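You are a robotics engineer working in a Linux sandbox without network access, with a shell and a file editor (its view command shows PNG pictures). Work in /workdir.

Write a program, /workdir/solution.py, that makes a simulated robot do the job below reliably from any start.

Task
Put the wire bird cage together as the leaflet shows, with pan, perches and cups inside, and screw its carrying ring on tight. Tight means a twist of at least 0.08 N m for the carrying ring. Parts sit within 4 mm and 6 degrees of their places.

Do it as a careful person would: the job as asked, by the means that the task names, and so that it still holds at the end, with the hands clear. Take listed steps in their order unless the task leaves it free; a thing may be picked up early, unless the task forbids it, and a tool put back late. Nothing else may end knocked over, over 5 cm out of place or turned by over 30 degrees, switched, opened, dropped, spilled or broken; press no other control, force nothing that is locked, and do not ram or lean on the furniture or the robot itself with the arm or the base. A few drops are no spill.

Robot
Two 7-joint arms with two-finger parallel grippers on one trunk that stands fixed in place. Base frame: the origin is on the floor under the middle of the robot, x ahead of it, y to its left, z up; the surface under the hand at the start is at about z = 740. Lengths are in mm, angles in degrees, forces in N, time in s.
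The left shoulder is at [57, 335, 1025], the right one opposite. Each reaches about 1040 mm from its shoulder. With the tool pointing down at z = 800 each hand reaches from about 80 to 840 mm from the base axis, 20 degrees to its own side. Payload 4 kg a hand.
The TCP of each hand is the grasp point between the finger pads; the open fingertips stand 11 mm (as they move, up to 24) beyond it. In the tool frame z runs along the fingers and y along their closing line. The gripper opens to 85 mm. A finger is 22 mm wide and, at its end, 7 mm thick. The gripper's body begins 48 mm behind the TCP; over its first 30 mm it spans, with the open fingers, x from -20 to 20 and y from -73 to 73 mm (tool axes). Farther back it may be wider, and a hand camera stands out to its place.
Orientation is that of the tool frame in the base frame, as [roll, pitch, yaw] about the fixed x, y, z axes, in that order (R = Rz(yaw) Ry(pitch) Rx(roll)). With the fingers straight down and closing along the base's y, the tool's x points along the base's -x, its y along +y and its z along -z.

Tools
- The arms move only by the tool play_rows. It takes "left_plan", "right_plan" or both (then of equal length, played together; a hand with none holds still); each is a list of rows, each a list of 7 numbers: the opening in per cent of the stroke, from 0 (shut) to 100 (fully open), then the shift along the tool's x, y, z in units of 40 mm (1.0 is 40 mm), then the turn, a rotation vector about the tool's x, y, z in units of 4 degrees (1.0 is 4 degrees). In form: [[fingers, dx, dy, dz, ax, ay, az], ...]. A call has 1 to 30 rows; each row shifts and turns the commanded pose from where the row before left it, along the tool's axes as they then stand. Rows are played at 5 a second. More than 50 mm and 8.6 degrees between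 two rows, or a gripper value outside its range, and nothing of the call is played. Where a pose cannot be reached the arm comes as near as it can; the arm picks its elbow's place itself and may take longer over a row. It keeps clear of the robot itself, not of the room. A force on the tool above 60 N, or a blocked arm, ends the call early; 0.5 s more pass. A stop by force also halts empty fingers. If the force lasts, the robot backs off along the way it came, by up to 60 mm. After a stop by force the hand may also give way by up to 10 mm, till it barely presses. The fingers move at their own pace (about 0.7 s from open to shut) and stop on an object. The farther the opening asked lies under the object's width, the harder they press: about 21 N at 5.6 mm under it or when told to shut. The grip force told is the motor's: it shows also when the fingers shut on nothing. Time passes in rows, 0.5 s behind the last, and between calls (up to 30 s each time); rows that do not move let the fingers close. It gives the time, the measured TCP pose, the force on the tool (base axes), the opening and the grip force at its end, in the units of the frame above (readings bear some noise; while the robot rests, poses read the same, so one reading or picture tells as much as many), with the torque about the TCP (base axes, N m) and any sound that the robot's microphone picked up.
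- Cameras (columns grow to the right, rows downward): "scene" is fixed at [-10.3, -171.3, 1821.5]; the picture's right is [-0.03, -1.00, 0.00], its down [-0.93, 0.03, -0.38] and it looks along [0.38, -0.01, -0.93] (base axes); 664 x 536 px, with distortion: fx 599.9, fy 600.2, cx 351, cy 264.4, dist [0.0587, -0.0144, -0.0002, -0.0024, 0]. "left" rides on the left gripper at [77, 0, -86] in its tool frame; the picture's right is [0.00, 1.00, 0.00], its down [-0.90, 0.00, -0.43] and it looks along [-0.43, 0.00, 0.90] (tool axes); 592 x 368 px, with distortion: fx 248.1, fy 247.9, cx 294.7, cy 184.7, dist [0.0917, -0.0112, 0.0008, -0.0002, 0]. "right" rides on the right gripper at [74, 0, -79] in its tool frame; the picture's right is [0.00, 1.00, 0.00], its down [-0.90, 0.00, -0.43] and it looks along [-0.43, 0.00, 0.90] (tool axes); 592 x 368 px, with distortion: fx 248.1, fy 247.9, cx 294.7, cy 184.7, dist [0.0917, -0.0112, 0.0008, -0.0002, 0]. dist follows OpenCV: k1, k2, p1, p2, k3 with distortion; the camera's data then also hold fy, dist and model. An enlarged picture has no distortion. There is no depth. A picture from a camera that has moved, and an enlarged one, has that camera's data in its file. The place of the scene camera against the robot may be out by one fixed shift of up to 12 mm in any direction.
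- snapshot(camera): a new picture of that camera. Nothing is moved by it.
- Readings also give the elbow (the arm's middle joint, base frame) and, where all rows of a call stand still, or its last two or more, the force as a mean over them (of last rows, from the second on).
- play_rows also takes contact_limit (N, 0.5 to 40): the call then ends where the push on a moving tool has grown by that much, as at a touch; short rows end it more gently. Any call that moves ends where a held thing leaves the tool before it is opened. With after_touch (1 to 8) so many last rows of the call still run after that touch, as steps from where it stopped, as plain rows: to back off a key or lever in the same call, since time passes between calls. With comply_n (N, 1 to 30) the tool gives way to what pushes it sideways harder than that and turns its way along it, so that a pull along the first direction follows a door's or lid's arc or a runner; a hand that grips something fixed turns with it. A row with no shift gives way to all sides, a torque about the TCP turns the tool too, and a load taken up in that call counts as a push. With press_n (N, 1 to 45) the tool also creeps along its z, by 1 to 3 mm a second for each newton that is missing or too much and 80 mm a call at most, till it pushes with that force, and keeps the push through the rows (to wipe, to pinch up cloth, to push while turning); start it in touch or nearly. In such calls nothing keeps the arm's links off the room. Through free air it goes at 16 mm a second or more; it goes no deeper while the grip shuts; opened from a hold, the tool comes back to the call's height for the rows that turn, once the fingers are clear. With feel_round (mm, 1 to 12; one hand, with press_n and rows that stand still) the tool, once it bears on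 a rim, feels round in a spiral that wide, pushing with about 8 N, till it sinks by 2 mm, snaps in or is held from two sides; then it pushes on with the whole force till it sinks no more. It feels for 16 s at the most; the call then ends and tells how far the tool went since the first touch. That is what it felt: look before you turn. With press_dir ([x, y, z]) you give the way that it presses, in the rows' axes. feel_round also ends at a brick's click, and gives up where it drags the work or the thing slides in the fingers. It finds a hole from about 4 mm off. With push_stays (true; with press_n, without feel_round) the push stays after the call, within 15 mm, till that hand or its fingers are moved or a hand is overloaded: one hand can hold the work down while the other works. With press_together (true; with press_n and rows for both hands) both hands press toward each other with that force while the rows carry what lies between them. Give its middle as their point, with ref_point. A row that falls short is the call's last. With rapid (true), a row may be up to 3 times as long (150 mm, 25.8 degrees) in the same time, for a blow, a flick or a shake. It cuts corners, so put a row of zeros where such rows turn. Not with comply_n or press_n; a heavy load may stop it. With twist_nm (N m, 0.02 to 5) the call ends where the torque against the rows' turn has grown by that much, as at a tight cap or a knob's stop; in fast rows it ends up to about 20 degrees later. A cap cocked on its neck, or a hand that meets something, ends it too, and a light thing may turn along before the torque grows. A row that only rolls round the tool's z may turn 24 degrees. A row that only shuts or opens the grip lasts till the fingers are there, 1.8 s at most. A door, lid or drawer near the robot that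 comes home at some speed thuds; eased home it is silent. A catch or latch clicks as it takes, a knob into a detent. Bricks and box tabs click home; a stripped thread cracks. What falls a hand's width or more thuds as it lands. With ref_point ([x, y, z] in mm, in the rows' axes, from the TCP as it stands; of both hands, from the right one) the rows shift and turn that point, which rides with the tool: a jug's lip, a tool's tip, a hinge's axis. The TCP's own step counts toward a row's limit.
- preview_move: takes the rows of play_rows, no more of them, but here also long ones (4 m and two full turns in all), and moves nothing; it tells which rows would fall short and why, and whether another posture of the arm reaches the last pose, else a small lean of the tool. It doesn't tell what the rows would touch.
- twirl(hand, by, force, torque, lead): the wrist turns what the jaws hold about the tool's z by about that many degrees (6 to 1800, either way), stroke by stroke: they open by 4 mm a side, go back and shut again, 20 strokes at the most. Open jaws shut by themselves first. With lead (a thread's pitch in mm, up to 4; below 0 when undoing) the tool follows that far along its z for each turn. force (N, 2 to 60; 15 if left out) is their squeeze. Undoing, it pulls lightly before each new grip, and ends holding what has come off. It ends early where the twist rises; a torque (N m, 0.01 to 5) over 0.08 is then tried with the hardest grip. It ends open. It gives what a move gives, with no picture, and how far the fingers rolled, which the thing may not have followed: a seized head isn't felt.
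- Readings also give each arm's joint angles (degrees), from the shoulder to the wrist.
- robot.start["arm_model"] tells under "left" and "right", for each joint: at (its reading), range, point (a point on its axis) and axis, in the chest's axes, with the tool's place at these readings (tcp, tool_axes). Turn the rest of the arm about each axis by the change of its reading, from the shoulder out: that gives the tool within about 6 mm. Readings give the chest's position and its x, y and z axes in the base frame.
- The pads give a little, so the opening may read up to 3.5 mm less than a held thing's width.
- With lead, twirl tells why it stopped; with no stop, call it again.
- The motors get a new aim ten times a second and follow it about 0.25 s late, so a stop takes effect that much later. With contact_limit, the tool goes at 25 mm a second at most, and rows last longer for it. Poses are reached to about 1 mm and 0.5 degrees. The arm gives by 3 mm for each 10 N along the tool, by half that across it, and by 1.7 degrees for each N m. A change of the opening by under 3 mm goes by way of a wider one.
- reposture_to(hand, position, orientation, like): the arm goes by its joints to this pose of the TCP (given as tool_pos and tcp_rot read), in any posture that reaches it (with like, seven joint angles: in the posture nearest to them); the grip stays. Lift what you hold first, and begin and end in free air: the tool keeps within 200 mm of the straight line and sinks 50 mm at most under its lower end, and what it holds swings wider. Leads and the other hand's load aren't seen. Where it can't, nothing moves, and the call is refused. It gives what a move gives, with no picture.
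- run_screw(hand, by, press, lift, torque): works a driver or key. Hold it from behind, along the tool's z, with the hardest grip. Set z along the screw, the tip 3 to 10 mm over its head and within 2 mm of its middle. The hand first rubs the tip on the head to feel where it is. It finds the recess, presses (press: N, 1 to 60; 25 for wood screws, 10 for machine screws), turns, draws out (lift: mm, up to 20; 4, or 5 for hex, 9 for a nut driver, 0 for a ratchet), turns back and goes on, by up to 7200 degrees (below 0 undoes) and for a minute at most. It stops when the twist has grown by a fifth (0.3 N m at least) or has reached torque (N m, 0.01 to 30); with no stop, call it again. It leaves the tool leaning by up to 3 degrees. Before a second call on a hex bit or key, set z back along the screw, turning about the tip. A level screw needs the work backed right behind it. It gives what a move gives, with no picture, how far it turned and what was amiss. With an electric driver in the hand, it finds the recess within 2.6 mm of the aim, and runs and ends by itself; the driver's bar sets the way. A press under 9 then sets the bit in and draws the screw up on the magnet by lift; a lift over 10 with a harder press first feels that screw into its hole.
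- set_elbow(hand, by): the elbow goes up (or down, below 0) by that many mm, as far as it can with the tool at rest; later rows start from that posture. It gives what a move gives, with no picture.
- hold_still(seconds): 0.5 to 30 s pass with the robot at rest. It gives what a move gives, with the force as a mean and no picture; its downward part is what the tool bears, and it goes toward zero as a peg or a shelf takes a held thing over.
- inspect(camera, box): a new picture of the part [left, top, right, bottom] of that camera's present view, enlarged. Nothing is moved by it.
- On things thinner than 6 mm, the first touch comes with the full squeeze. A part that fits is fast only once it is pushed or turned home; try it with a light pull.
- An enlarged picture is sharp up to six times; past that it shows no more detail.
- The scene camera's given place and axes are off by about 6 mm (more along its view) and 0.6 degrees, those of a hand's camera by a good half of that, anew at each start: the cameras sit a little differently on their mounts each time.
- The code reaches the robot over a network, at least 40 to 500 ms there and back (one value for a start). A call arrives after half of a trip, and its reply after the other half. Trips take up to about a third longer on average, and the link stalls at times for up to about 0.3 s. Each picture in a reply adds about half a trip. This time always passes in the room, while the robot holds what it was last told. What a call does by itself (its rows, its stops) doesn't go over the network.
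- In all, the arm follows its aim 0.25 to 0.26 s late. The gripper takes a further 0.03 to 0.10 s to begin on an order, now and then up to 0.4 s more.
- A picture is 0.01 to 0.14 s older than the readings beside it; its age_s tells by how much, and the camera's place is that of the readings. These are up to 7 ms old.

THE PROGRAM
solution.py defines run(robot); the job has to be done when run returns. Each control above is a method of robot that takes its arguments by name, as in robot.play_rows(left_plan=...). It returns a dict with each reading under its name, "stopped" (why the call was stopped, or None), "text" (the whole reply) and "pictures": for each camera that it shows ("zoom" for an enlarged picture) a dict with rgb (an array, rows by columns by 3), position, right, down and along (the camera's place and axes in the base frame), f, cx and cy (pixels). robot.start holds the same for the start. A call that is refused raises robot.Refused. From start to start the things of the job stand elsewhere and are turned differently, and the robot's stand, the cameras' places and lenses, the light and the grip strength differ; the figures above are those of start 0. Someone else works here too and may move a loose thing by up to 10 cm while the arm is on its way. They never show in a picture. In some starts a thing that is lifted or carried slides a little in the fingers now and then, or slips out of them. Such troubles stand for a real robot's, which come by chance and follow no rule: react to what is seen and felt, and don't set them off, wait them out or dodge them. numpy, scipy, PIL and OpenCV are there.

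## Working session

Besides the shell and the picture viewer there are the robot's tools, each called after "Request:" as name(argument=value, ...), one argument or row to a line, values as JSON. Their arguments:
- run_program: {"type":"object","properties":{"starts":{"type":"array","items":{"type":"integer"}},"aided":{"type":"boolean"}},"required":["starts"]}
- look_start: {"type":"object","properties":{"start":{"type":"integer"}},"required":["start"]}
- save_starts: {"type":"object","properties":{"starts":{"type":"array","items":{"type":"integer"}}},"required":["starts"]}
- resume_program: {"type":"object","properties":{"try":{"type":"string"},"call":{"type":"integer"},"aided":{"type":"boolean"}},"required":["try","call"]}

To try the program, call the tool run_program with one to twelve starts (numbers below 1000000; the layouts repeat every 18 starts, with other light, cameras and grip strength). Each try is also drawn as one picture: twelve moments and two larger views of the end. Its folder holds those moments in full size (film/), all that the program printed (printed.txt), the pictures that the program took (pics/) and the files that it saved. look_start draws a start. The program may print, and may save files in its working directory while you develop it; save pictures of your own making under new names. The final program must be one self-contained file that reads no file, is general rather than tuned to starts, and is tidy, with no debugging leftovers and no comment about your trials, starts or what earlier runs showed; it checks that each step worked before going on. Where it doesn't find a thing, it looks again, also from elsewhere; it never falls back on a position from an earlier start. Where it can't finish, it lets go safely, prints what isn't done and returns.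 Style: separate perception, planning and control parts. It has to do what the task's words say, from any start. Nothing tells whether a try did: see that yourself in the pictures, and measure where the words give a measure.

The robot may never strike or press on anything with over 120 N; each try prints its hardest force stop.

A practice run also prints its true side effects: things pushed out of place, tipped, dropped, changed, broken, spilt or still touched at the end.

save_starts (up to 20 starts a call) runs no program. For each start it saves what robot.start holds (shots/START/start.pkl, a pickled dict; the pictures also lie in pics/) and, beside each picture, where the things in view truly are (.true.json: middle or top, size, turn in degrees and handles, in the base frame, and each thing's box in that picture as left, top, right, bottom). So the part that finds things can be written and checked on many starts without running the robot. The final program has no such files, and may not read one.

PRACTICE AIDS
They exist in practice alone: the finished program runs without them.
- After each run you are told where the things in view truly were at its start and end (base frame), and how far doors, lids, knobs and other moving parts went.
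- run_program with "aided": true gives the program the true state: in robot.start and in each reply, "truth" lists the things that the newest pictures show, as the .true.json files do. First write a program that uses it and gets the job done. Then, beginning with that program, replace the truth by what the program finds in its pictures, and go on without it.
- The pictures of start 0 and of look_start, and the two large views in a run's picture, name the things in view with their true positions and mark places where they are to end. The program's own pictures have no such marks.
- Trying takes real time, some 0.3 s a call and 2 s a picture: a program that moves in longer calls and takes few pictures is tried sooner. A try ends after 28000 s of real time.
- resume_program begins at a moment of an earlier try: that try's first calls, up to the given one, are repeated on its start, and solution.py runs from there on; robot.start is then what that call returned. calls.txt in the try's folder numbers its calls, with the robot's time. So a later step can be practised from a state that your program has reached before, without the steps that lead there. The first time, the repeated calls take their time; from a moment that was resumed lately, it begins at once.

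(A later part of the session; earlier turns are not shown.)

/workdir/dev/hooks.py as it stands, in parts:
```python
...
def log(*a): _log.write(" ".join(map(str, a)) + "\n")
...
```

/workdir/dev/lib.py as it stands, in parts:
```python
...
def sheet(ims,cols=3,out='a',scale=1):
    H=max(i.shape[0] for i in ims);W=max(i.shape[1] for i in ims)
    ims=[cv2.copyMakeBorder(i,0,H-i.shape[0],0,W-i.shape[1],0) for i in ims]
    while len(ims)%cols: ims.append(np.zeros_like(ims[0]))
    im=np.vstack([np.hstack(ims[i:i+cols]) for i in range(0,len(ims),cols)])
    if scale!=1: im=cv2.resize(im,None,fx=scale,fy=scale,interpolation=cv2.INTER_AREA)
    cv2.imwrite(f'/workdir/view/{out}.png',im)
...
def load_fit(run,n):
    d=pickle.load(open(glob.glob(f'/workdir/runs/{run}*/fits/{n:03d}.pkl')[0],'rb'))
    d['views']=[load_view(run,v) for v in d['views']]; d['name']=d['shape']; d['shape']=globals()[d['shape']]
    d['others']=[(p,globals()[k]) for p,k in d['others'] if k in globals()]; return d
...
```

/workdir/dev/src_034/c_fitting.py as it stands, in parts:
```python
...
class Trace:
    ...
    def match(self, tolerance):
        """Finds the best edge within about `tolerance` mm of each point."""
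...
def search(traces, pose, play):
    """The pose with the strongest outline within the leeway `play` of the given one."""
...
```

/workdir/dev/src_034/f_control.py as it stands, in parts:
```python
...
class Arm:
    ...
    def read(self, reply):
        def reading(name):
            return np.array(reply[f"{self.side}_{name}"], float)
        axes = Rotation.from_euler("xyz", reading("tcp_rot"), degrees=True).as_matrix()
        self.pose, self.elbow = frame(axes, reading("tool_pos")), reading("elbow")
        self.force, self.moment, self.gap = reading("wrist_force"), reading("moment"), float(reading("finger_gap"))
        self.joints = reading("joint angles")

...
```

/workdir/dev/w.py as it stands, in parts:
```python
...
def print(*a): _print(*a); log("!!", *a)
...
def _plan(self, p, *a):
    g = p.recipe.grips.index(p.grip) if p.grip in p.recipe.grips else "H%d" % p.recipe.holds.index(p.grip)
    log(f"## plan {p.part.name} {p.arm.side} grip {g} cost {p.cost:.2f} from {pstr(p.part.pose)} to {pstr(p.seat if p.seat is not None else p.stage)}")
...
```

View /workdir/view/a.png

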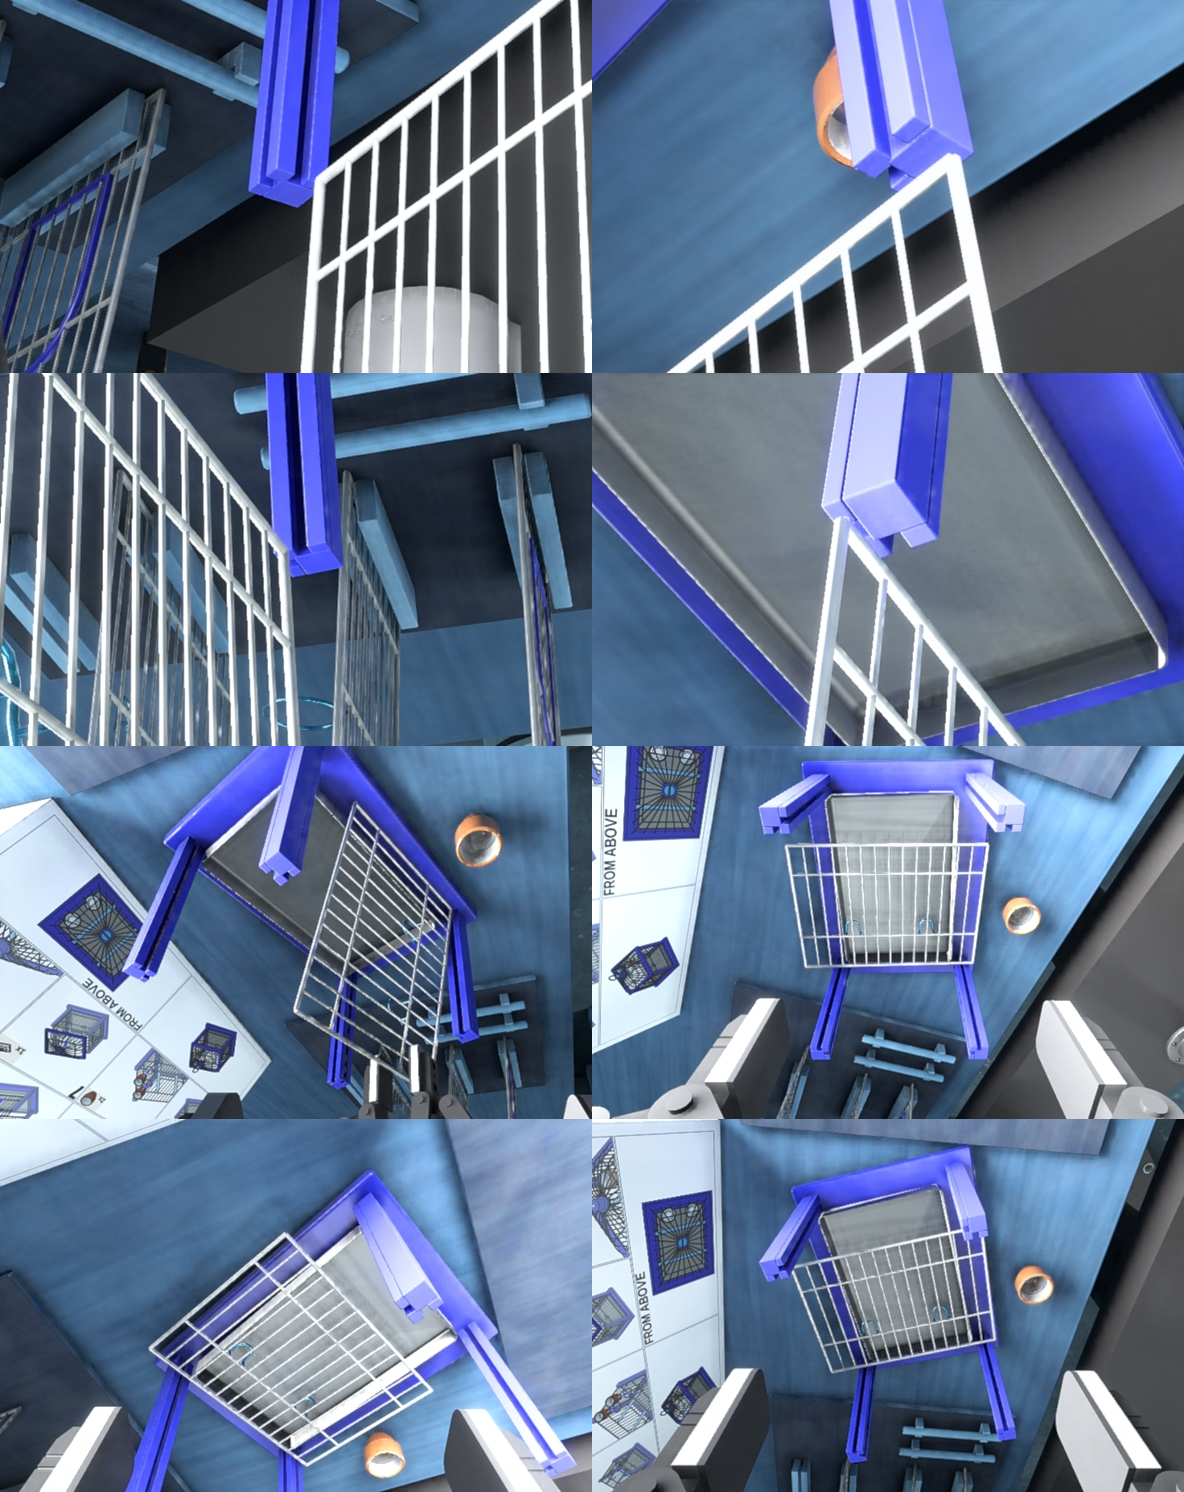

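```bash
cd /workdir; for d in runs/0{26,27,28,29,30,31,32,33,34}_*; do awk -v d=$(basename $d) '/^## plan/{p=$3" "$4} /^## felt at/{f=$0; getline; g=$0; sub(/.*feel_round/,"",g); print d, p, f; print "      ", substr(g,1,20), substr(g, index(g,"went since"), 60); want=1} /^## (landed|stuck)/{ if(want){print "      ", $0; want=0}}' $d/log.txt; done | cut -c1-170
```

```text
028_start75 ringed wall ## felt at [  0.43   0.19 139.98  -0.34   0.18   0.39]
       ': 3}  l [298.5, -19 went since the first touch: [0.2, 0.5, -66.0]
       ## landed [ 0.15 -0.95 -0.2  -0.63 -0.13  0.01] [-1.1  1.   4.3]
028_start78 ringed wall ## felt at [  0.34   0.06 139.54  -0.2    0.17  -0.04]
       ': 3}  r [322.7, -26 ': 3}  r [322.7, -269.1, 959.9] [179.8, -0.4, -14.2] F[0.2, 
       ## landed [-0.3  -0.54  0.14 -0.2   0.37 -0.24] [ 0.9 -2.9  3.7]
028_start81 long wall ## felt at [ -0.72  -0.81 140.26   0.28  -0.19   0.  ]
       ': 3}  r [609.5, -19 went since the first touch: [-0.3, -0.1, -64.1]
       ## landed [-0.79 -0.92  0.47 -0.01  0.01 -0.12] [0.4 2.4 2.4]
031_start56 long wall ## felt at [  0.61  -0.39 139.27  -0.01  -0.07  -0.24]
       ': 3}  l [517.6, -82 went since the first touch: [-0.3, -0.1, -74.5]
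       ## landed [ 0.27 -0.95 -0.62 -0.4  -0.07 -0.84] [2.  0.  2.8]
033_start82 long wall ## felt at [ -0.68   0.17 141.09   0.44  -0.33   0.03]
       ': 3}  l [451.4, -15 went since the first touch: [-0.6, 0.2, -75.1]
       ## landed [-0.11  0.03  0.4   0.34 -0.03 -0.05] [-0.5  1.1  3.5]
033_start86 long wall ## felt at [  0.44  -0.04 139.53   0.3   -0.16   0.2 ]
       ': 3}  l [396.3, -98 ': 3}  l [396.3, -98.9, 960.5] [179.4, 0.0, -23.6] F[0.5, -0
       ## landed [ 0.68  0.28 -0.07  0.3  -0.36  0.3 ] [ 1.2 -1.7  2.7]
033_start89 pan right ## felt at [ 1.3  -1.41 12.76 -0.31 -1.32  0.67]
       ': 3}  r [586.0, -13 went since the first touch: [0.6, 1.4, -11.4] | stops so far
       ## landed [ 3.22 -3.53  0.4  -2.13 -2.02 -0.12] [ 1.  -0.5  3.3]
033_start97 long wall ## felt at [ -0.54   0.03 140.21  -0.31  -0.07  -0.11]
       ': 3}  r [403.3, -23 ': 3}  r [403.3, -235.2, 959.2] [-179.7, -15.1, -163.5] F[0.
       ## landed [-0.32 -0.73  0.3  -0.31 -0.17 -0.01] [-1.3 -1.1  3. ]
033_start98 long wall ## felt at [  0.45   0.05 139.17  -0.35   0.01  -0.11]
       ': 3}  l [445.3, -23 ': 3}  l [445.3, -231.8, 955.9] [179.1, -30.2, -10.4] F[-0.4
       ## landed [ 0.46 -0.86  0.36 -0.35  0.11 -0.01] [-2.2 -1.4  3.8]
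034_start100 ringed wall ## felt at [ -0.75   0.85 140.35   0.17  -0.55   0.15]
       ': 3}  l [363.4, -72 went since the first touch: [0.0, 0.8, -60.4]
       ## landed [ 0.09  0.17  0.16  0.37 -0.25  0.25] [-0.6  0.   3.5]
034_start105 long wall ## felt at [  0.48  -0.76 140.73   0.33  -0.46   0.16]
       ': 3}  l [371.3, -75 went since the first touch: [-1.2, 0.3, -7.0]
       ## landed [-5.47 -1.66 -1.95  0.15 -0.46  2.56] [-1.   5.2  0.3]awk: fatal: cannot open file `runs/032_*/log.txt' for reading: No such file or directory
```

```bash
cd /workdir; cat > dev/landstat.py <<'PYEOF'
import sys,glob,re,numpy as np
from collections import defaultdict
D=defaultdict(list)
for r in sys.argv[1:]:
  for f in sorted(glob.glob(f'/workdir/runs/{r}_*/log.txt')):
    part=None
    for l in open(f):
        m=re.match(r'## plan (.*?) (left|right) grip',l)
        if m: part=m.group(1)
        if l.startswith('## landed'):
            v=[float(x) for x in re.findall(r'-?\d+\.?\d*(?:e-?\d+)?',l)]
            D[part].append((f.split('/')[3],v))
for k,vs in D.items():
    a=np.array([v for _,v in vs]); half={'long wall':95,'door wall':65,'ringed wall':65,'roof':130,'pan':100,'perch':67,'cup':0}[k]
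    lat=np.hypot(a[:,0],a[:,1])+np.radians(abs(a[:,5]))*half*(k!='perch')
    print(k,len(a),'lateral pct',np.percentile(lat,[50,90,99,100]).round(2),'F',np.percentile(np.hypot(a[:,6],a[:,7]),[50,90,99,100]).round(1))
    for (n,v),x in zip(vs,lat):
        if x>2.5: print('     ',n,v)
PYEOF
python3 dev/landstat.py 028 029 030 031 032 033 034
```

```text
pan 33 lateral pct [0.78 1.41 3.98 4.99] F [1.  1.8 2.2 2.3]
      033_start89 [3.22, -3.53, 0.4, -2.13, -2.02, -0.12, 1.0, -0.5, 3.3]
long wall 68 lateral pct [0.98 1.42 4.88 9.96] F [1.3 2.9 4.4 5.3]
      034_start105 [-5.47, -1.66, -1.95, 0.15, -0.46, 2.56, -1.0, 5.2, 0.3]
door wall 30 lateral pct [0.75 1.03 1.28 1.32] F [1.4 3.5 4.  4.1]
ringed wall 29 lateral pct [0.82 1.09 1.36 1.37] F [1.4 3.3 4.5 4.5]
perch 58 lateral pct [0.93 2.01 3.39 4.68] F [0.9 1.8 2.3 2.4]
      028_start72 [-0.51, -4.65, 0.34, 0.34, 0.15, 0.0, 0.8, -0.7, 1.9]
cup 58 lateral pct [0.55 0.95 1.19 1.24] F [1.2 1.9 3.3 3.8]
roof 29 lateral pct [0.77 1.17 1.4  1.47] F [1.2 2.2 3.8 3.9]
```

```bash
cd /workdir/dev; cat draw.py; cat hooks.py; python3 - <<'PYEOF'
exec(open('lib.py').read())
ims=[]
for run,n in (('034_start107',116),('034_start107',117),('034_start100',109),('034_start101',120)):
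    d=load_fit(run,n); print(d.keys())
    import shutil
    ims.append(cv2.imread(glob.glob(f'/workdir/runs/{run}/fits/{n:03d}_*.jpg')[0]))
    ims.append(d['views'][0].rgb)
sheet(ims,2,'a')
PYEOF
```

```text
np.set_printoptions(precision=2,suppress=True,linewidth=170)
def overlay(v,items,sc=1,text=None):
    im=cv2.resize(np.ascontiguousarray(v.rgb[:,:,::-1]),None,fx=sc,fy=sc,interpolation=cv2.INTER_CUBIC)
    for shape,pose in items:
        t=Trace(v,shape,pose)
        for s in (-1,1):
            for u in (t.pixels+s*t.half_width[:,None]*t.across+.5)*sc-.5:
                if 0<=u[0]<im.shape[1]-2 and 0<=u[1]<im.shape[0]-2:
                    a,b=int(u[1]+.5),int(u[0]+.5); im[a:a+1+(sc>1.4),b:b+1+(sc>1.4)]=(0,255,0)
    cv2.putText(im,text or getattr(v,'name',''),(4,14),0,.45,(0,255,255),1)
    return im
def pstr(T): return f'{T[:3,3]} yaw {heading(T[:3,0]):.2f} lean {lean(T):.2f}'
# ---- development hooks (never part of the final program)
import os, pickle, time
np.set_printoptions(precision=2, suppress=True, linewidth=200)
_log = open("log.txt", "w", buffering=1)
_count = {"view": 0, "fit": 0, "call": 0}
SHAPE_NAMES = {id(v): k for k, v in list(globals().items()) if isinstance(v, Shape)}
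def log(*a): _log.write(" ".join(map(str, a)) + "\n")
def say(*a): print(*a); log("##", *a)
class Spy:
    def __init__(s, robot):
        s.robot, s.start, s.Refused, s.last = robot, robot.start, robot.Refused, robot.start
        s.truth = {}
        s.note(robot.start)
    def note(s, r):
        if r.get("truth"): s.seen = r["truth"]
    def __getattr__(s, name):
        def call(**k):
            _count["call"] += 1
            try: r = getattr(s.robot, name)(**k)
            except s.Refused as e:
                log(_count["call"], name, "REFUSED", e); raise
            s.note(r)
            if "right_tool_pos" in r: s.last = r
            sides = [h for h in ("left", "right") if f"{h}_plan" in k or k.get("hand") == h]
            short = {a: (len(b) if a.endswith("_plan") else b) for a, b in k.items()}
            extra = ""
            for h in sides:
                if f"{h}_tool_pos" in r:
                    extra += f" {h[0]} {r[h+'_tool_pos']} {r[h+'_tcp_rot']} F{r[h+'_wrist_force']} M{r[h+'_moment']} gap {r[h+'_finger_gap']} J{[round(j) for j in r[h+'_joint angles']]}"
            notes = [l for l in r["text"].split("\n") if l.strip() and not l.startswith(("time_s", "left_", "right_", "chest"))] if name not in ("inspect", "snapshot") else []
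            log(_count["call"], r.get("time_s", ""), name, short, extra, "STOP " + str(r["stopped"]) if r.get("stopped") else "", " | ".join(notes)[:400])
            return r
        return call
_look, _locate = Arm.look, locate
def _spy_look(self, *a, **k):
    v = _look(self, *a, **k)
    v.name = f"v{_count['view']:03d}_c{_count['call']}{self.side[0]}"; _count["view"] += 1
    v.tool = self.pose
    return v
Arm.look = _spy_look
def dump_view(v):
    os.makedirs("views", exist_ok=True)
    name = getattr(v, "name", "x")
    if not os.path.exists(f"views/{name}.pkl"):
        hands = [(p, [g for g in range(90) if hand_shape(g) is sh][0]) for p, sh in v.screens]
        pickle.dump(dict(png=cv2.imencode(".png", v.rgb)[1], f=v.focal, cx=v.centre[0] + .5, cy=v.centre[1] + .5, pose=v.pose, hands=hands, tool=getattr(v, "tool", None)), open(f"views/{name}.pkl", "wb"))
    return name
def locate(views, shape, guess, play, others=()):
    fit = _locate(views, shape, guess, play, others)
    n = _count["fit"]; _count["fit"] += 1
    what = SHAPE_NAMES.get(id(shape), "?")
    os.makedirs("fits", exist_ok=True)
    log(f"  fit {n} {what} q={fit.quality:.2f} n={sum(map(len, fit.traces))} {pstr(fit.pose)} moved {to_twist(inverse(guess) @ fit.pose)} {[getattr(v,'name','') for v in views]}")
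    ims = [overlay(v, [(shape, fit.pose)], text=f"{n} {what} q{fit.quality:.2f} {getattr(v,'name','')}") for v in views]
    H = max(i.shape[0] for i in ims)
    cv2.imwrite(f"fits/{n:03d}_{what}.jpg", np.hstack([cv2.copyMakeBorder(i, 0, H - i.shape[0], 0, 0, 0) for i in ims]), [cv2.IMWRITE_JPEG_QUALITY, 88])
    pickle.dump(dict(views=[dump_view(v) for v in views], shape=what, guess=guess, play=play, pose=fit.pose, q=fit.quality, others=[(p, SHAPE_NAMES.get(id(sh))) for p, sh in others]), open(f"fits/{n:03d}.pkl", "wb"))
    return fit
dict_keys(['views', 'shape', 'guess', 'play', 'pose', 'q', 'others', 'name'])
dict_keys(['views', 'shape', 'guess', 'play', 'pose', 'q', 'others', 'name'])
dict_keys(['views', 'shape', 'guess', 'play', 'pose', 'q', 'others', 'name'])
dict_keys(['views', 'shape', 'guess', 'play', 'pose', 'q', 'others', 'name'])
```

View /workdir/view/a.png

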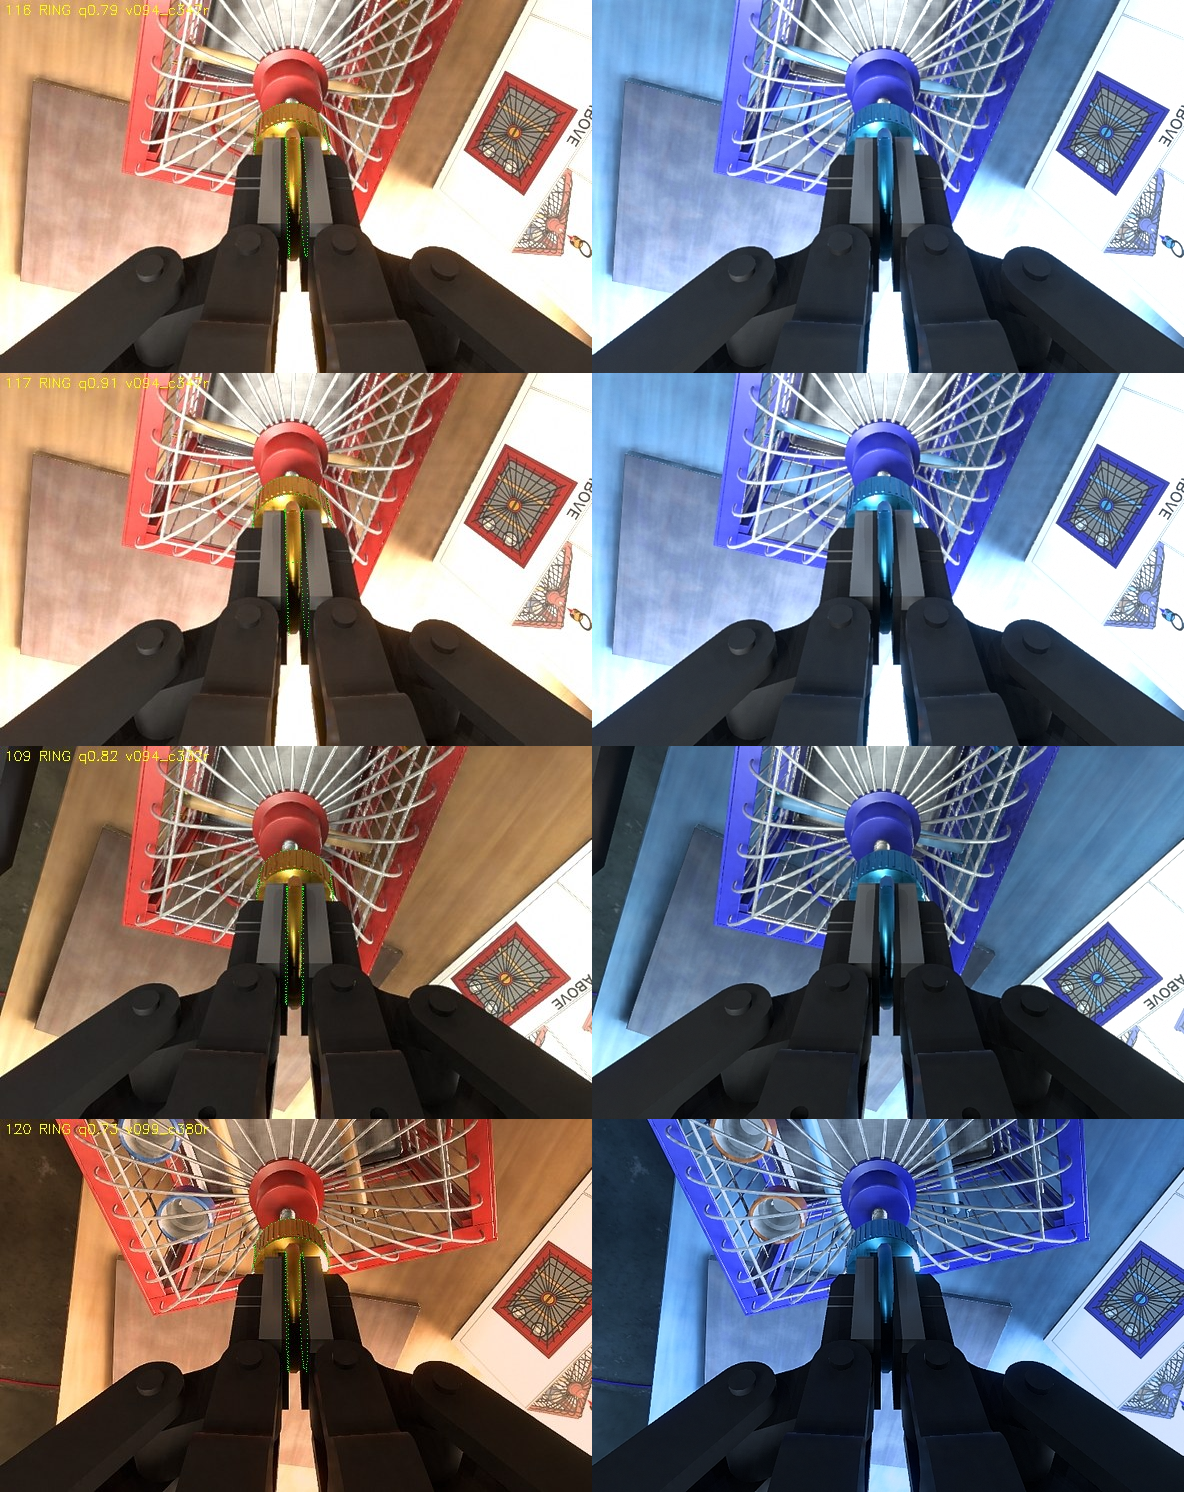

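```bash
cd /workdir; for f in runs/0{23,24,26,27,28,29,30,31,33,34}_*/log.txt; do n=$(grep -n "slipped out" $f | cut -d: -f1); for k in $n; do echo "== $f:$k"; sed -n "$((k-3)),$((k))p" $f | grep -v preview | sed -E 's/ J\[[^]]*\]//; s/ M\[[^]]*\]//' | cut -c1-330; done; done 2>/dev/null
```

```text
== runs/026_start62/log.txt:521
272 638.2 play_rows {'right_plan': 5, 'comply_n': 30.0, 'contact_limit': 4}  r [518.9, -460.0, 834.8] [179.9, -0.1, -63.6] F[-0.2, 0.4, 0.8] gap 49.8  right joints allow a turn about the tool's z of: [180.0, -280.0]
273 639.4 play_rows {'right_plan': 1}  r [518.9, -459.9, 835.1] [179.9, -0.1, -63.6] F[-0.5, 0.0, 0.0] gap 25.5  right joints allow a turn about the tool's z of: [180.0, -280.0]
274 641.0 play_rows {'right_plan': 5, 'comply_n': 30.0}  r [519.1, -459.4, 880.1] [179.9, -0.1, -63.6] F[0.3, 0.6, 0.5] gap 0.3  right joints allow a turn about the tool's z of: [180.0, -280.0]
!! Setback: the roof has slipped out of the fingers.
== runs/026_start65/log.txt:520
284  inspect {'camera': 'right', 'box': [152, 106, 433, 281]}   
  fit 111 RING q=0.95 n=265 [ 380.76 -675.89  802.86] yaw 9.63 lean 105.36 moved [-0.18  0.07  0.49 -1.83 -0.16 -0.8 ] ['v095_c284r']
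285 635.5 play_rows {'right_plan': 30}  r [438.4, -258.8, 1035.7] [-129.1, 8.4, 20.8] F[-0.1, 2.2, 0.7] gap 0.0 STOP stopped in row 16 (right hand): the held thing left the tool; the commanded pose is now the measured one right joints allow a turn about the tool's z of: [230.0, -230.0] | heard: thud | stopped in row 16 (right ha
!! Setback: the carrying ring has slipped out of the fingers.
== runs/028_start78/log.txt:565
>> screw_on cpu 143
336 575.5 play_rows {'right_plan': 19}  r [353.7, -308.1, 996.7] [179.8, 0.2, 91.5] F[-1.0, 0.4, -0.1] gap 0.2 STOP stopped in row 13 (right hand): the held thing left the tool; the commanded pose is now the measured one right joints allow a turn about the tool's z of: [260.0, -170.0] | heard: thud | stopped in row 13 (right han
!! Setback: the carrying ring has slipped out of the fingers.
== runs/028_start78/log.txt:716
431 725.7 play_rows {'right_plan': 5, 'comply_n': 30.0, 'contact_limit': 4}  r [375.7, -491.5, 786.8] [-178.1, 16.8, -94.6] F[0.7, 0.2, 0.6] gap 44.0  right joints allow a turn about the tool's z of: [180.0, -300.0]
432 726.9 play_rows {'right_plan': 1}  r [375.9, -491.3, 787.2] [-178.0, 16.8, -94.5] F[0.7, 1.2, 1.5] gap 22.3  right joints allow a turn about the tool's z of: [180.0, -300.0]
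433 728.5 play_rows {'right_plan': 5, 'comply_n': 30.0}  r [375.8, -491.3, 824.8] [-177.9, 16.7, -94.6] F[0.4, -0.6, 0.2] gap 0.2 STOP stopped in row 5 (right hand): the held thing left the tool; the commanded pose is now the measured one right joints allow a turn about the tool's z of: [180.0, -300.0] | stopped in row 5 (right 
!! Setback: the carrying ring has slipped out of the fingers.
== runs/033_start91/log.txt:148
68 116.1 play_rows {'right_plan': 2, 'comply_n': 30.0}  r [505.7, -96.5, 935.5] [178.5, -1.7, 7.0] F[-0.4, -0.5, -1.4] gap 3.4  right joints allow a turn about the tool's z of: [200.0, -240.0]
69 117.0 play_rows {'right_plan': 1, 'comply_n': 30.0}  r [505.7, -95.6, 936.8] [178.6, -1.7, 6.6] F[1.0, 0.0, -1.1] gap 3.4  right joints allow a turn about the tool's z of: [200.0, -240.0]
70 123.1 play_rows {'right_plan': 23, 'comply_n': 30.0, 'contact_limit': 3}  r [504.5, -94.9, 801.2] [178.5, -1.7, 6.6] F[0.0, 0.3, 0.5] gap 0.2  right joints allow a turn about the tool's z of: [200.0, -250.0]
!! Setback: the pan has slipped out of the fingers.
== runs/034_start105/log.txt:517
>> hand_over cpu 128
288 459.9 play_rows {'left_plan': 16}  l [393.4, -170.6, 1047.7] [155.9, -74.6, -94.6] F[-0.5, 0.1, 0.4] gap 0.0 STOP stopped in row 15 (left hand): the held thing left the tool; the commanded pose is now the measured one left joints allow a turn about the tool's z of: [140.0, -290.0] | heard: thud | stopped in row 15 (left hand
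!! Setback: the long wall has slipped out of the fingers.
```

```bash
cd /workdir; python3 - <<'PYEOF'
import glob,re,numpy as np
from collections import defaultdict
D=defaultdict(list)
for f in sorted(glob.glob('runs/03[34]_*/log.txt')):
    part=None; ph=None
    for l in open(f):
        m=re.match(r'## plan (.*?) (left|right) grip',l)
        if m: part,side=m.groups()
        if l.startswith('>> '): ph=l.split()[1]; k=0
        m=re.search(r'play_rows \{.(left|right)_plan.*F\[([^]]*)\]',l)
        if m and ph in('set_in','screw_on') and m.group(1)==side and k<1:
            D[part].append(float(m.group(2).split(',')[2])); k+=1
        if m and ph=='survey': D['none'].append(float(m.group(2).split(',')[2]))
for k,v in D.items(): print(k,len(v),np.mean(v).round(2),np.std(v).round(2))
PYEOF
grep -h "^## stroke" runs/03[34]_*/log.txt | awk '{gsub(/[][]/," "); if ($9>0.19) print $9}' | sort -n | tr '\n' ' '
```

```text
none 144 -0.07 0.54
pan 27 -1.22 0.46
long wall 46 -0.75 0.52
ringed wall 22 -0.65 0.44
door wall 22 -0.98 0.51
perch 44 -0.05 0.55
cup 44 -0.32 0.44
roof 22 -1.33 0.35
carrying ring 26 -0.65 0.66
0.2 0.23 0.24 0.3 0.32 0.37 0.38 0.39 0.43 0.46 0.47 0.47 0.5 0.51 0.54 0.55 0.57 0.57 0.58 
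```

```bash
cd /workdir; cat dev/p.py; sed -n 1,118p src/b_shapes.py; sed -n 136,204p src/b_shapes.py | sed -n 1,200p
```

```text
import re
def sub(f, old, new, count=1):
    p=f'/workdir/src/{f.removesuffix(".py")}.py'; s=open(p).read()
    assert s.count(old)>=1, (f, old)
    assert count==0 or s.count(old)==count, (f, old, s.count(old))
    open(p,'w').write(s.replace(old,new))
# ----------------------------------------------------------------------------
# Perception: the shapes of the kit's parts and of the hand
# ----------------------------------------------------------------------------

class Shape:
    """A rigid thing as the camera sees it: edges, wires, boxes and a body of revolution about z.

    `lines` are rows of two ends and a wire radius (0 for a plain edge); `boxes` and the
    `profile` of (radius, height) pairs are opaque; `bulk` are the boxes that a hand must avoid;
    `vague` are more lines, which help to spot the thing but not to measure it; a wall's
    `fittings` are the shape of the wires that tell its kind and its sides apart.
    """

    def __init__(self, lines=(), boxes=(), profile=(), bulk=None, vague=(), fittings=None):
        self.fittings = fittings
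        self.lines, self.vague = (np.array(rows, float).reshape(-1, 7) for rows in (lines, vague))
        self.boxes = np.array(boxes, float).reshape(-1, 2, 3)
        self.profile = np.array(profile, float).reshape(-1, 2)
        ends = np.vstack([self.lines[:, :3] - self.lines[:, 6:], self.lines[:, 3:6] + self.lines[:, 6:],
                          self.boxes.reshape(-1, 3), np.reshape([] if bulk is None else bulk, (-1, 3)),
                          *(np.c_[side * self.profile[:, [0, 0]], self.profile[:, 1]] for side in (-1, 1))])
        self.low, self.high = ends.min(0), ends.max(0)
        self.middle, self.radius = (self.low + self.high) / 2, np.linalg.norm(self.high - self.low) / 2
        self.corners = np.array(list(itertools.product(*zip(self.low, self.high))))
        self.bulk = np.array([(self.low, self.high)] if bulk is None else bulk, float)

    @cached_property
    def skin(self):
        """Points all over the faces of the bulk."""
        points = []
        for low, high in self.bulk:
            grid = np.stack(np.meshgrid(*(np.linspace(a, b, 2 + int((b - a) // 16)) for a, b in zip(low, high))), -1)
            points.append(grid[((grid == low) | (grid == high)).any(-1)])
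        return np.vstack(points)

    def distance(self, points):
        """How far the nearest of the points is from the bulk (negative inside)."""
        beyond = np.maximum(self.bulk[:, 0, None] - points, points - self.bulk[:, 1, None])
        return (np.linalg.norm(np.maximum(beyond, 0), axis=-1) + np.minimum(beyond.max(-1), 0)).min()

    def flanks(self, eye):
        """The straight sides of the body of revolution, as seen from `eye`."""
        lines = []
        for (r0, z0), (r1, z1) in zip(self.profile, self.profile[1:]):
            if z1 - z0 < 4:
                continue
            cosine = (r0 + (r1 - r0) * (eye[2] - z0) / (z1 - z0)) / max(np.hypot(*eye[:2]), 1e-6)
            if abs(cosine) < 1:
                for angle in np.arctan2(eye[1], eye[0]) + np.array([-1, 1]) * np.arccos(cosine):
                    c, s = np.cos(angle), np.sin(angle)
                    lines.append((r0 * c, r0 * s, z0, r1 * c, r1 * s, z1, 0))
        return np.array(lines).reshape(-1, 7)

    def outline(self, eye, spacing, roughly=False):
        """Points, directions and wire radii along all lines that `eye` can see."""
        vague = self.vague if roughly else self.vague[:0]
        lines = np.vstack([vague, self.lines, self.flanks(eye)])
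        spans = lines[:, 3:6] - lines[:, :3]
        ends = np.cumsum(np.linalg.norm(spans, axis=1))
        walked = np.arange(spacing / 2, ends[-1], spacing)
        index = np.searchsorted(ends, walked)
        tangents = unit(spans)[index]
        points = lines[index, 3:6] - tangents * (ends[index] - walked)[:, None]
        seen = (index < len(vague)) | ~self.hides(points, eye)
        return points[seen], tangents[seen], lines[index, 6][seen]

    def hides(self, points, eye):
        """Which points have an opaque part of this shape between them and `eye`."""
        way = eye - points
        way = np.where(abs(way) < 1e-9, 1e-9, way)
        hidden = np.zeros(len(points), bool)
        for low, high in self.boxes:
            first, second = (low + 0.1 - points) / way, (high - 0.1 - points) / way
            enter, leave = np.minimum(first, second).max(1), np.maximum(first, second).min(1)
            hidden |= (leave > np.maximum(enter, 0)) & (enter < 1)
        if len(self.profile):
            radii, heights = self.profile.T
            size = max(np.ptp(heights), radii.max())
            nearest = np.maximum(((np.array([0, 0, heights.mean()]) - points) * unit(way)).sum(1) - 1.2 * size, 0)
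            steps = nearest[:, None] + np.r_[0.5, 1, np.linspace(2, 2.4 * size, 16)]
            probes = points[:, None] + unit(way)[:, None] * steps[..., None]
            wall = np.interp(probes[..., 2], heights, radii)
            between = (probes[..., 2] > heights[0] + 0.1) & (probes[..., 2] < heights[-1] - 0.1)
            hidden |= (between & (np.hypot(probes[..., 0], probes[..., 1]) < wall - 0.15)).any(1)
        return hidden


def chain(points, radius=0.0):
    return [(*a, *b, radius) for a, b in zip(points, points[1:])]


def loop(points, radius=0.0):
    return chain([*points, points[0]], radius)


def arc(radius, first, last, steps, pose=SAME):
    angles = np.radians(np.linspace(first, last, steps + 1))
    return list(carry(pose, np.c_[np.cos(angles), np.sin(angles), 0 * angles] * radius))


def circle(radius, pose=SAME, wire=0.0):
    return chain(arc(radius, 0, 360, 36, pose), wire)


def box(xs, ys, zs):
    return tuple(zip(sorted(xs), sorted(ys), sorted(zs)))


def centred(half_x, half_y, zs):
    return box((-half_x, half_x), (-half_y, half_y), zs)


def lid(of_box, wire=0.0):
    """The four upper edges of a box."""
    (x0, y0, _), (x1, y1, z) = of_box
    return loop([(x0, y0, z), (x1, y0, z), (x1, y1, z), (x0, y1, z)], wire)


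def base_shape():
    """The plate with four posts; each post has a slot toward either neighbour."""
    plate = centred(117.1, 87.1, (0, FLOOR_Z - 0.9))
    lines, boxes, bulk = lid(plate), [plate], [plate]
    inner, bottom, slot, outer = -7.9, -3.45, 2.12, 7.9
    section = np.array([(outer, outer), (inner, outer), (inner, slot), (bottom, slot), (bottom, -slot),
                        (inner, -slot), (inner, inner), (-slot, inner), (-slot, bottom), (slot, bottom),
                        (slot, inner), (outer, inner)])
    blocks = np.array([(bottom, outer, bottom, outer), (inner, bottom, slot, outer), (slot, outer, inner, bottom),
                       (inner, -slot, inner, -slot), (inner, outer, inner, outer)])
    for sides in itertools.product((-1, 1), repeat=2):
        corners = (section + WALL_AT) * sides
        lines += loop([(x, y, POST_TOP) for x, y in corners])
        lines += [(x, y, FLOOR_Z + 20, x, y, POST_TOP - 2, 0) for x, y in corners[[0, 1, 2, 5, 6, 7, 10, 11]]]
        *pieces, post = (box((block[:2] + WALL_AT[0]) * sides[0], (block[2:] + WALL_AT[1]) * sides[1],
                             (FLOOR_Z, POST_TOP)) for block in blocks)
        boxes += pieces
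        bulk.append(post)
    return Shape(lines, boxes, bulk=bulk)


def wall_shape(half_width, fittings):
    """A wire frame with upright bars, two rails and the wires of its fittings."""
    end, top, bars = half_width - WIRE, WALL_HEIGHT - WIRE, int(half_width / 14)
    lines = loop([(-end, 0, WIRE), (end, 0, WIRE), (end, 0, top), (-end, 0, top)], WIRE)
    lines += [(x, 0, 4, x, 0, top - 3, BAR) for x in BAR_PITCH * np.arange(-bars, bars + 1)]
    lines += [(3 - end, 0, z, end - 3, 0, z, 1.05) for z in (30, 100)]
    extra = Shape(fittings)
    return Shape(lines + fittings, bulk=[centred(half_width, WIRE, (0, WALL_HEIGHT)), (extra.low, extra.high)],
                 fittings=extra)


def hook_wires():
    bend = [(-9.5, 0, 11), *arc(6.8, 180, 360, 6, turn(X, 90)), (9.5, 0, 11)]
    return [line for x in (-HOOK_X, HOOK_X) for line in chain(list(carry(shift(x, HOOK_Y, PERCH_Z + 1), bend)), 1.0)]


def holder_wires():
    return [line for x in (-HOLDER_X, HOLDER_X) for line in circle(17, shift(x, HOLDER_Y, HOLDER_Z), 1.0)]


def door_wires():
    return loop([(33.4, 0, 30), *arc(33.4, 0, 180, 12, shift(z=79.8) @ turn(X, 90)), (-33.4, 0, 30)], 1.9)


def roof_shape():
    """A frame with a dome of wires that meet under the hub."""
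    rim = 9.7
    outer, inner = centred(110.9, 80.9, (0, rim)), centred(96.8, 66.8, (0, rim))
    lines = lid(outer) + lid(inner) + lid(centred(110.9, 80.9, (0, 0))) + lid(centred(73.8, 51.7, (0, 42.1)), 0.9)
    lines += circle(HUB_RADIUS, shift(z=HUB_TOP)) + circle(17, shift(z=57.8))
    dome = [(99, 69, 31), (88, 61, 43), (74, 52, 51), (52, 36, 58), (13, 13, STUD_TOP)]
    boxes = [box((-110.9, 110.9), (side * 66.8, side * 80.9), (0, rim)) for side in (-1, 1)]
    boxes += [box((side * 96.8, side * 110.9), (-80.9, 80.9), (0, rim)) for side in (-1, 1)]
    return Shape(lines, boxes, [(17, 54), (17, 57.8), (HUB_RADIUS, 57.8), (HUB_RADIUS, HUB_TOP)],
                 [outer] + [centred(x, y, (0, z)) for x, y, z in dome])


def pan_shape():
    corner = 6.0
    rim = [point for k, sides in enumerate([(1, 1), (-1, 1), (-1, -1), (1, -1)]) for point in
           arc(corner, 90 * k, 90 * k + 90, 3, shift(*np.multiply(np.subtract(PAN_HALF, corner), sides), PAN_HEIGHT))]
    x, y = np.subtract(PAN_HALF, 1)
    floor, upright = centred(x, y, (0, 1)), (0, PAN_HEIGHT)
    sides = [solid for side in (-1, 1) for solid in (box((-x, x), (side * y, side * (y + 1)), upright),
                                                     box((side * x, side * (x + 1)), (-y, y), upright))]
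    return Shape(loop(rim), [floor, *sides], bulk=[floor, *sides], vague=lid(floor))
```

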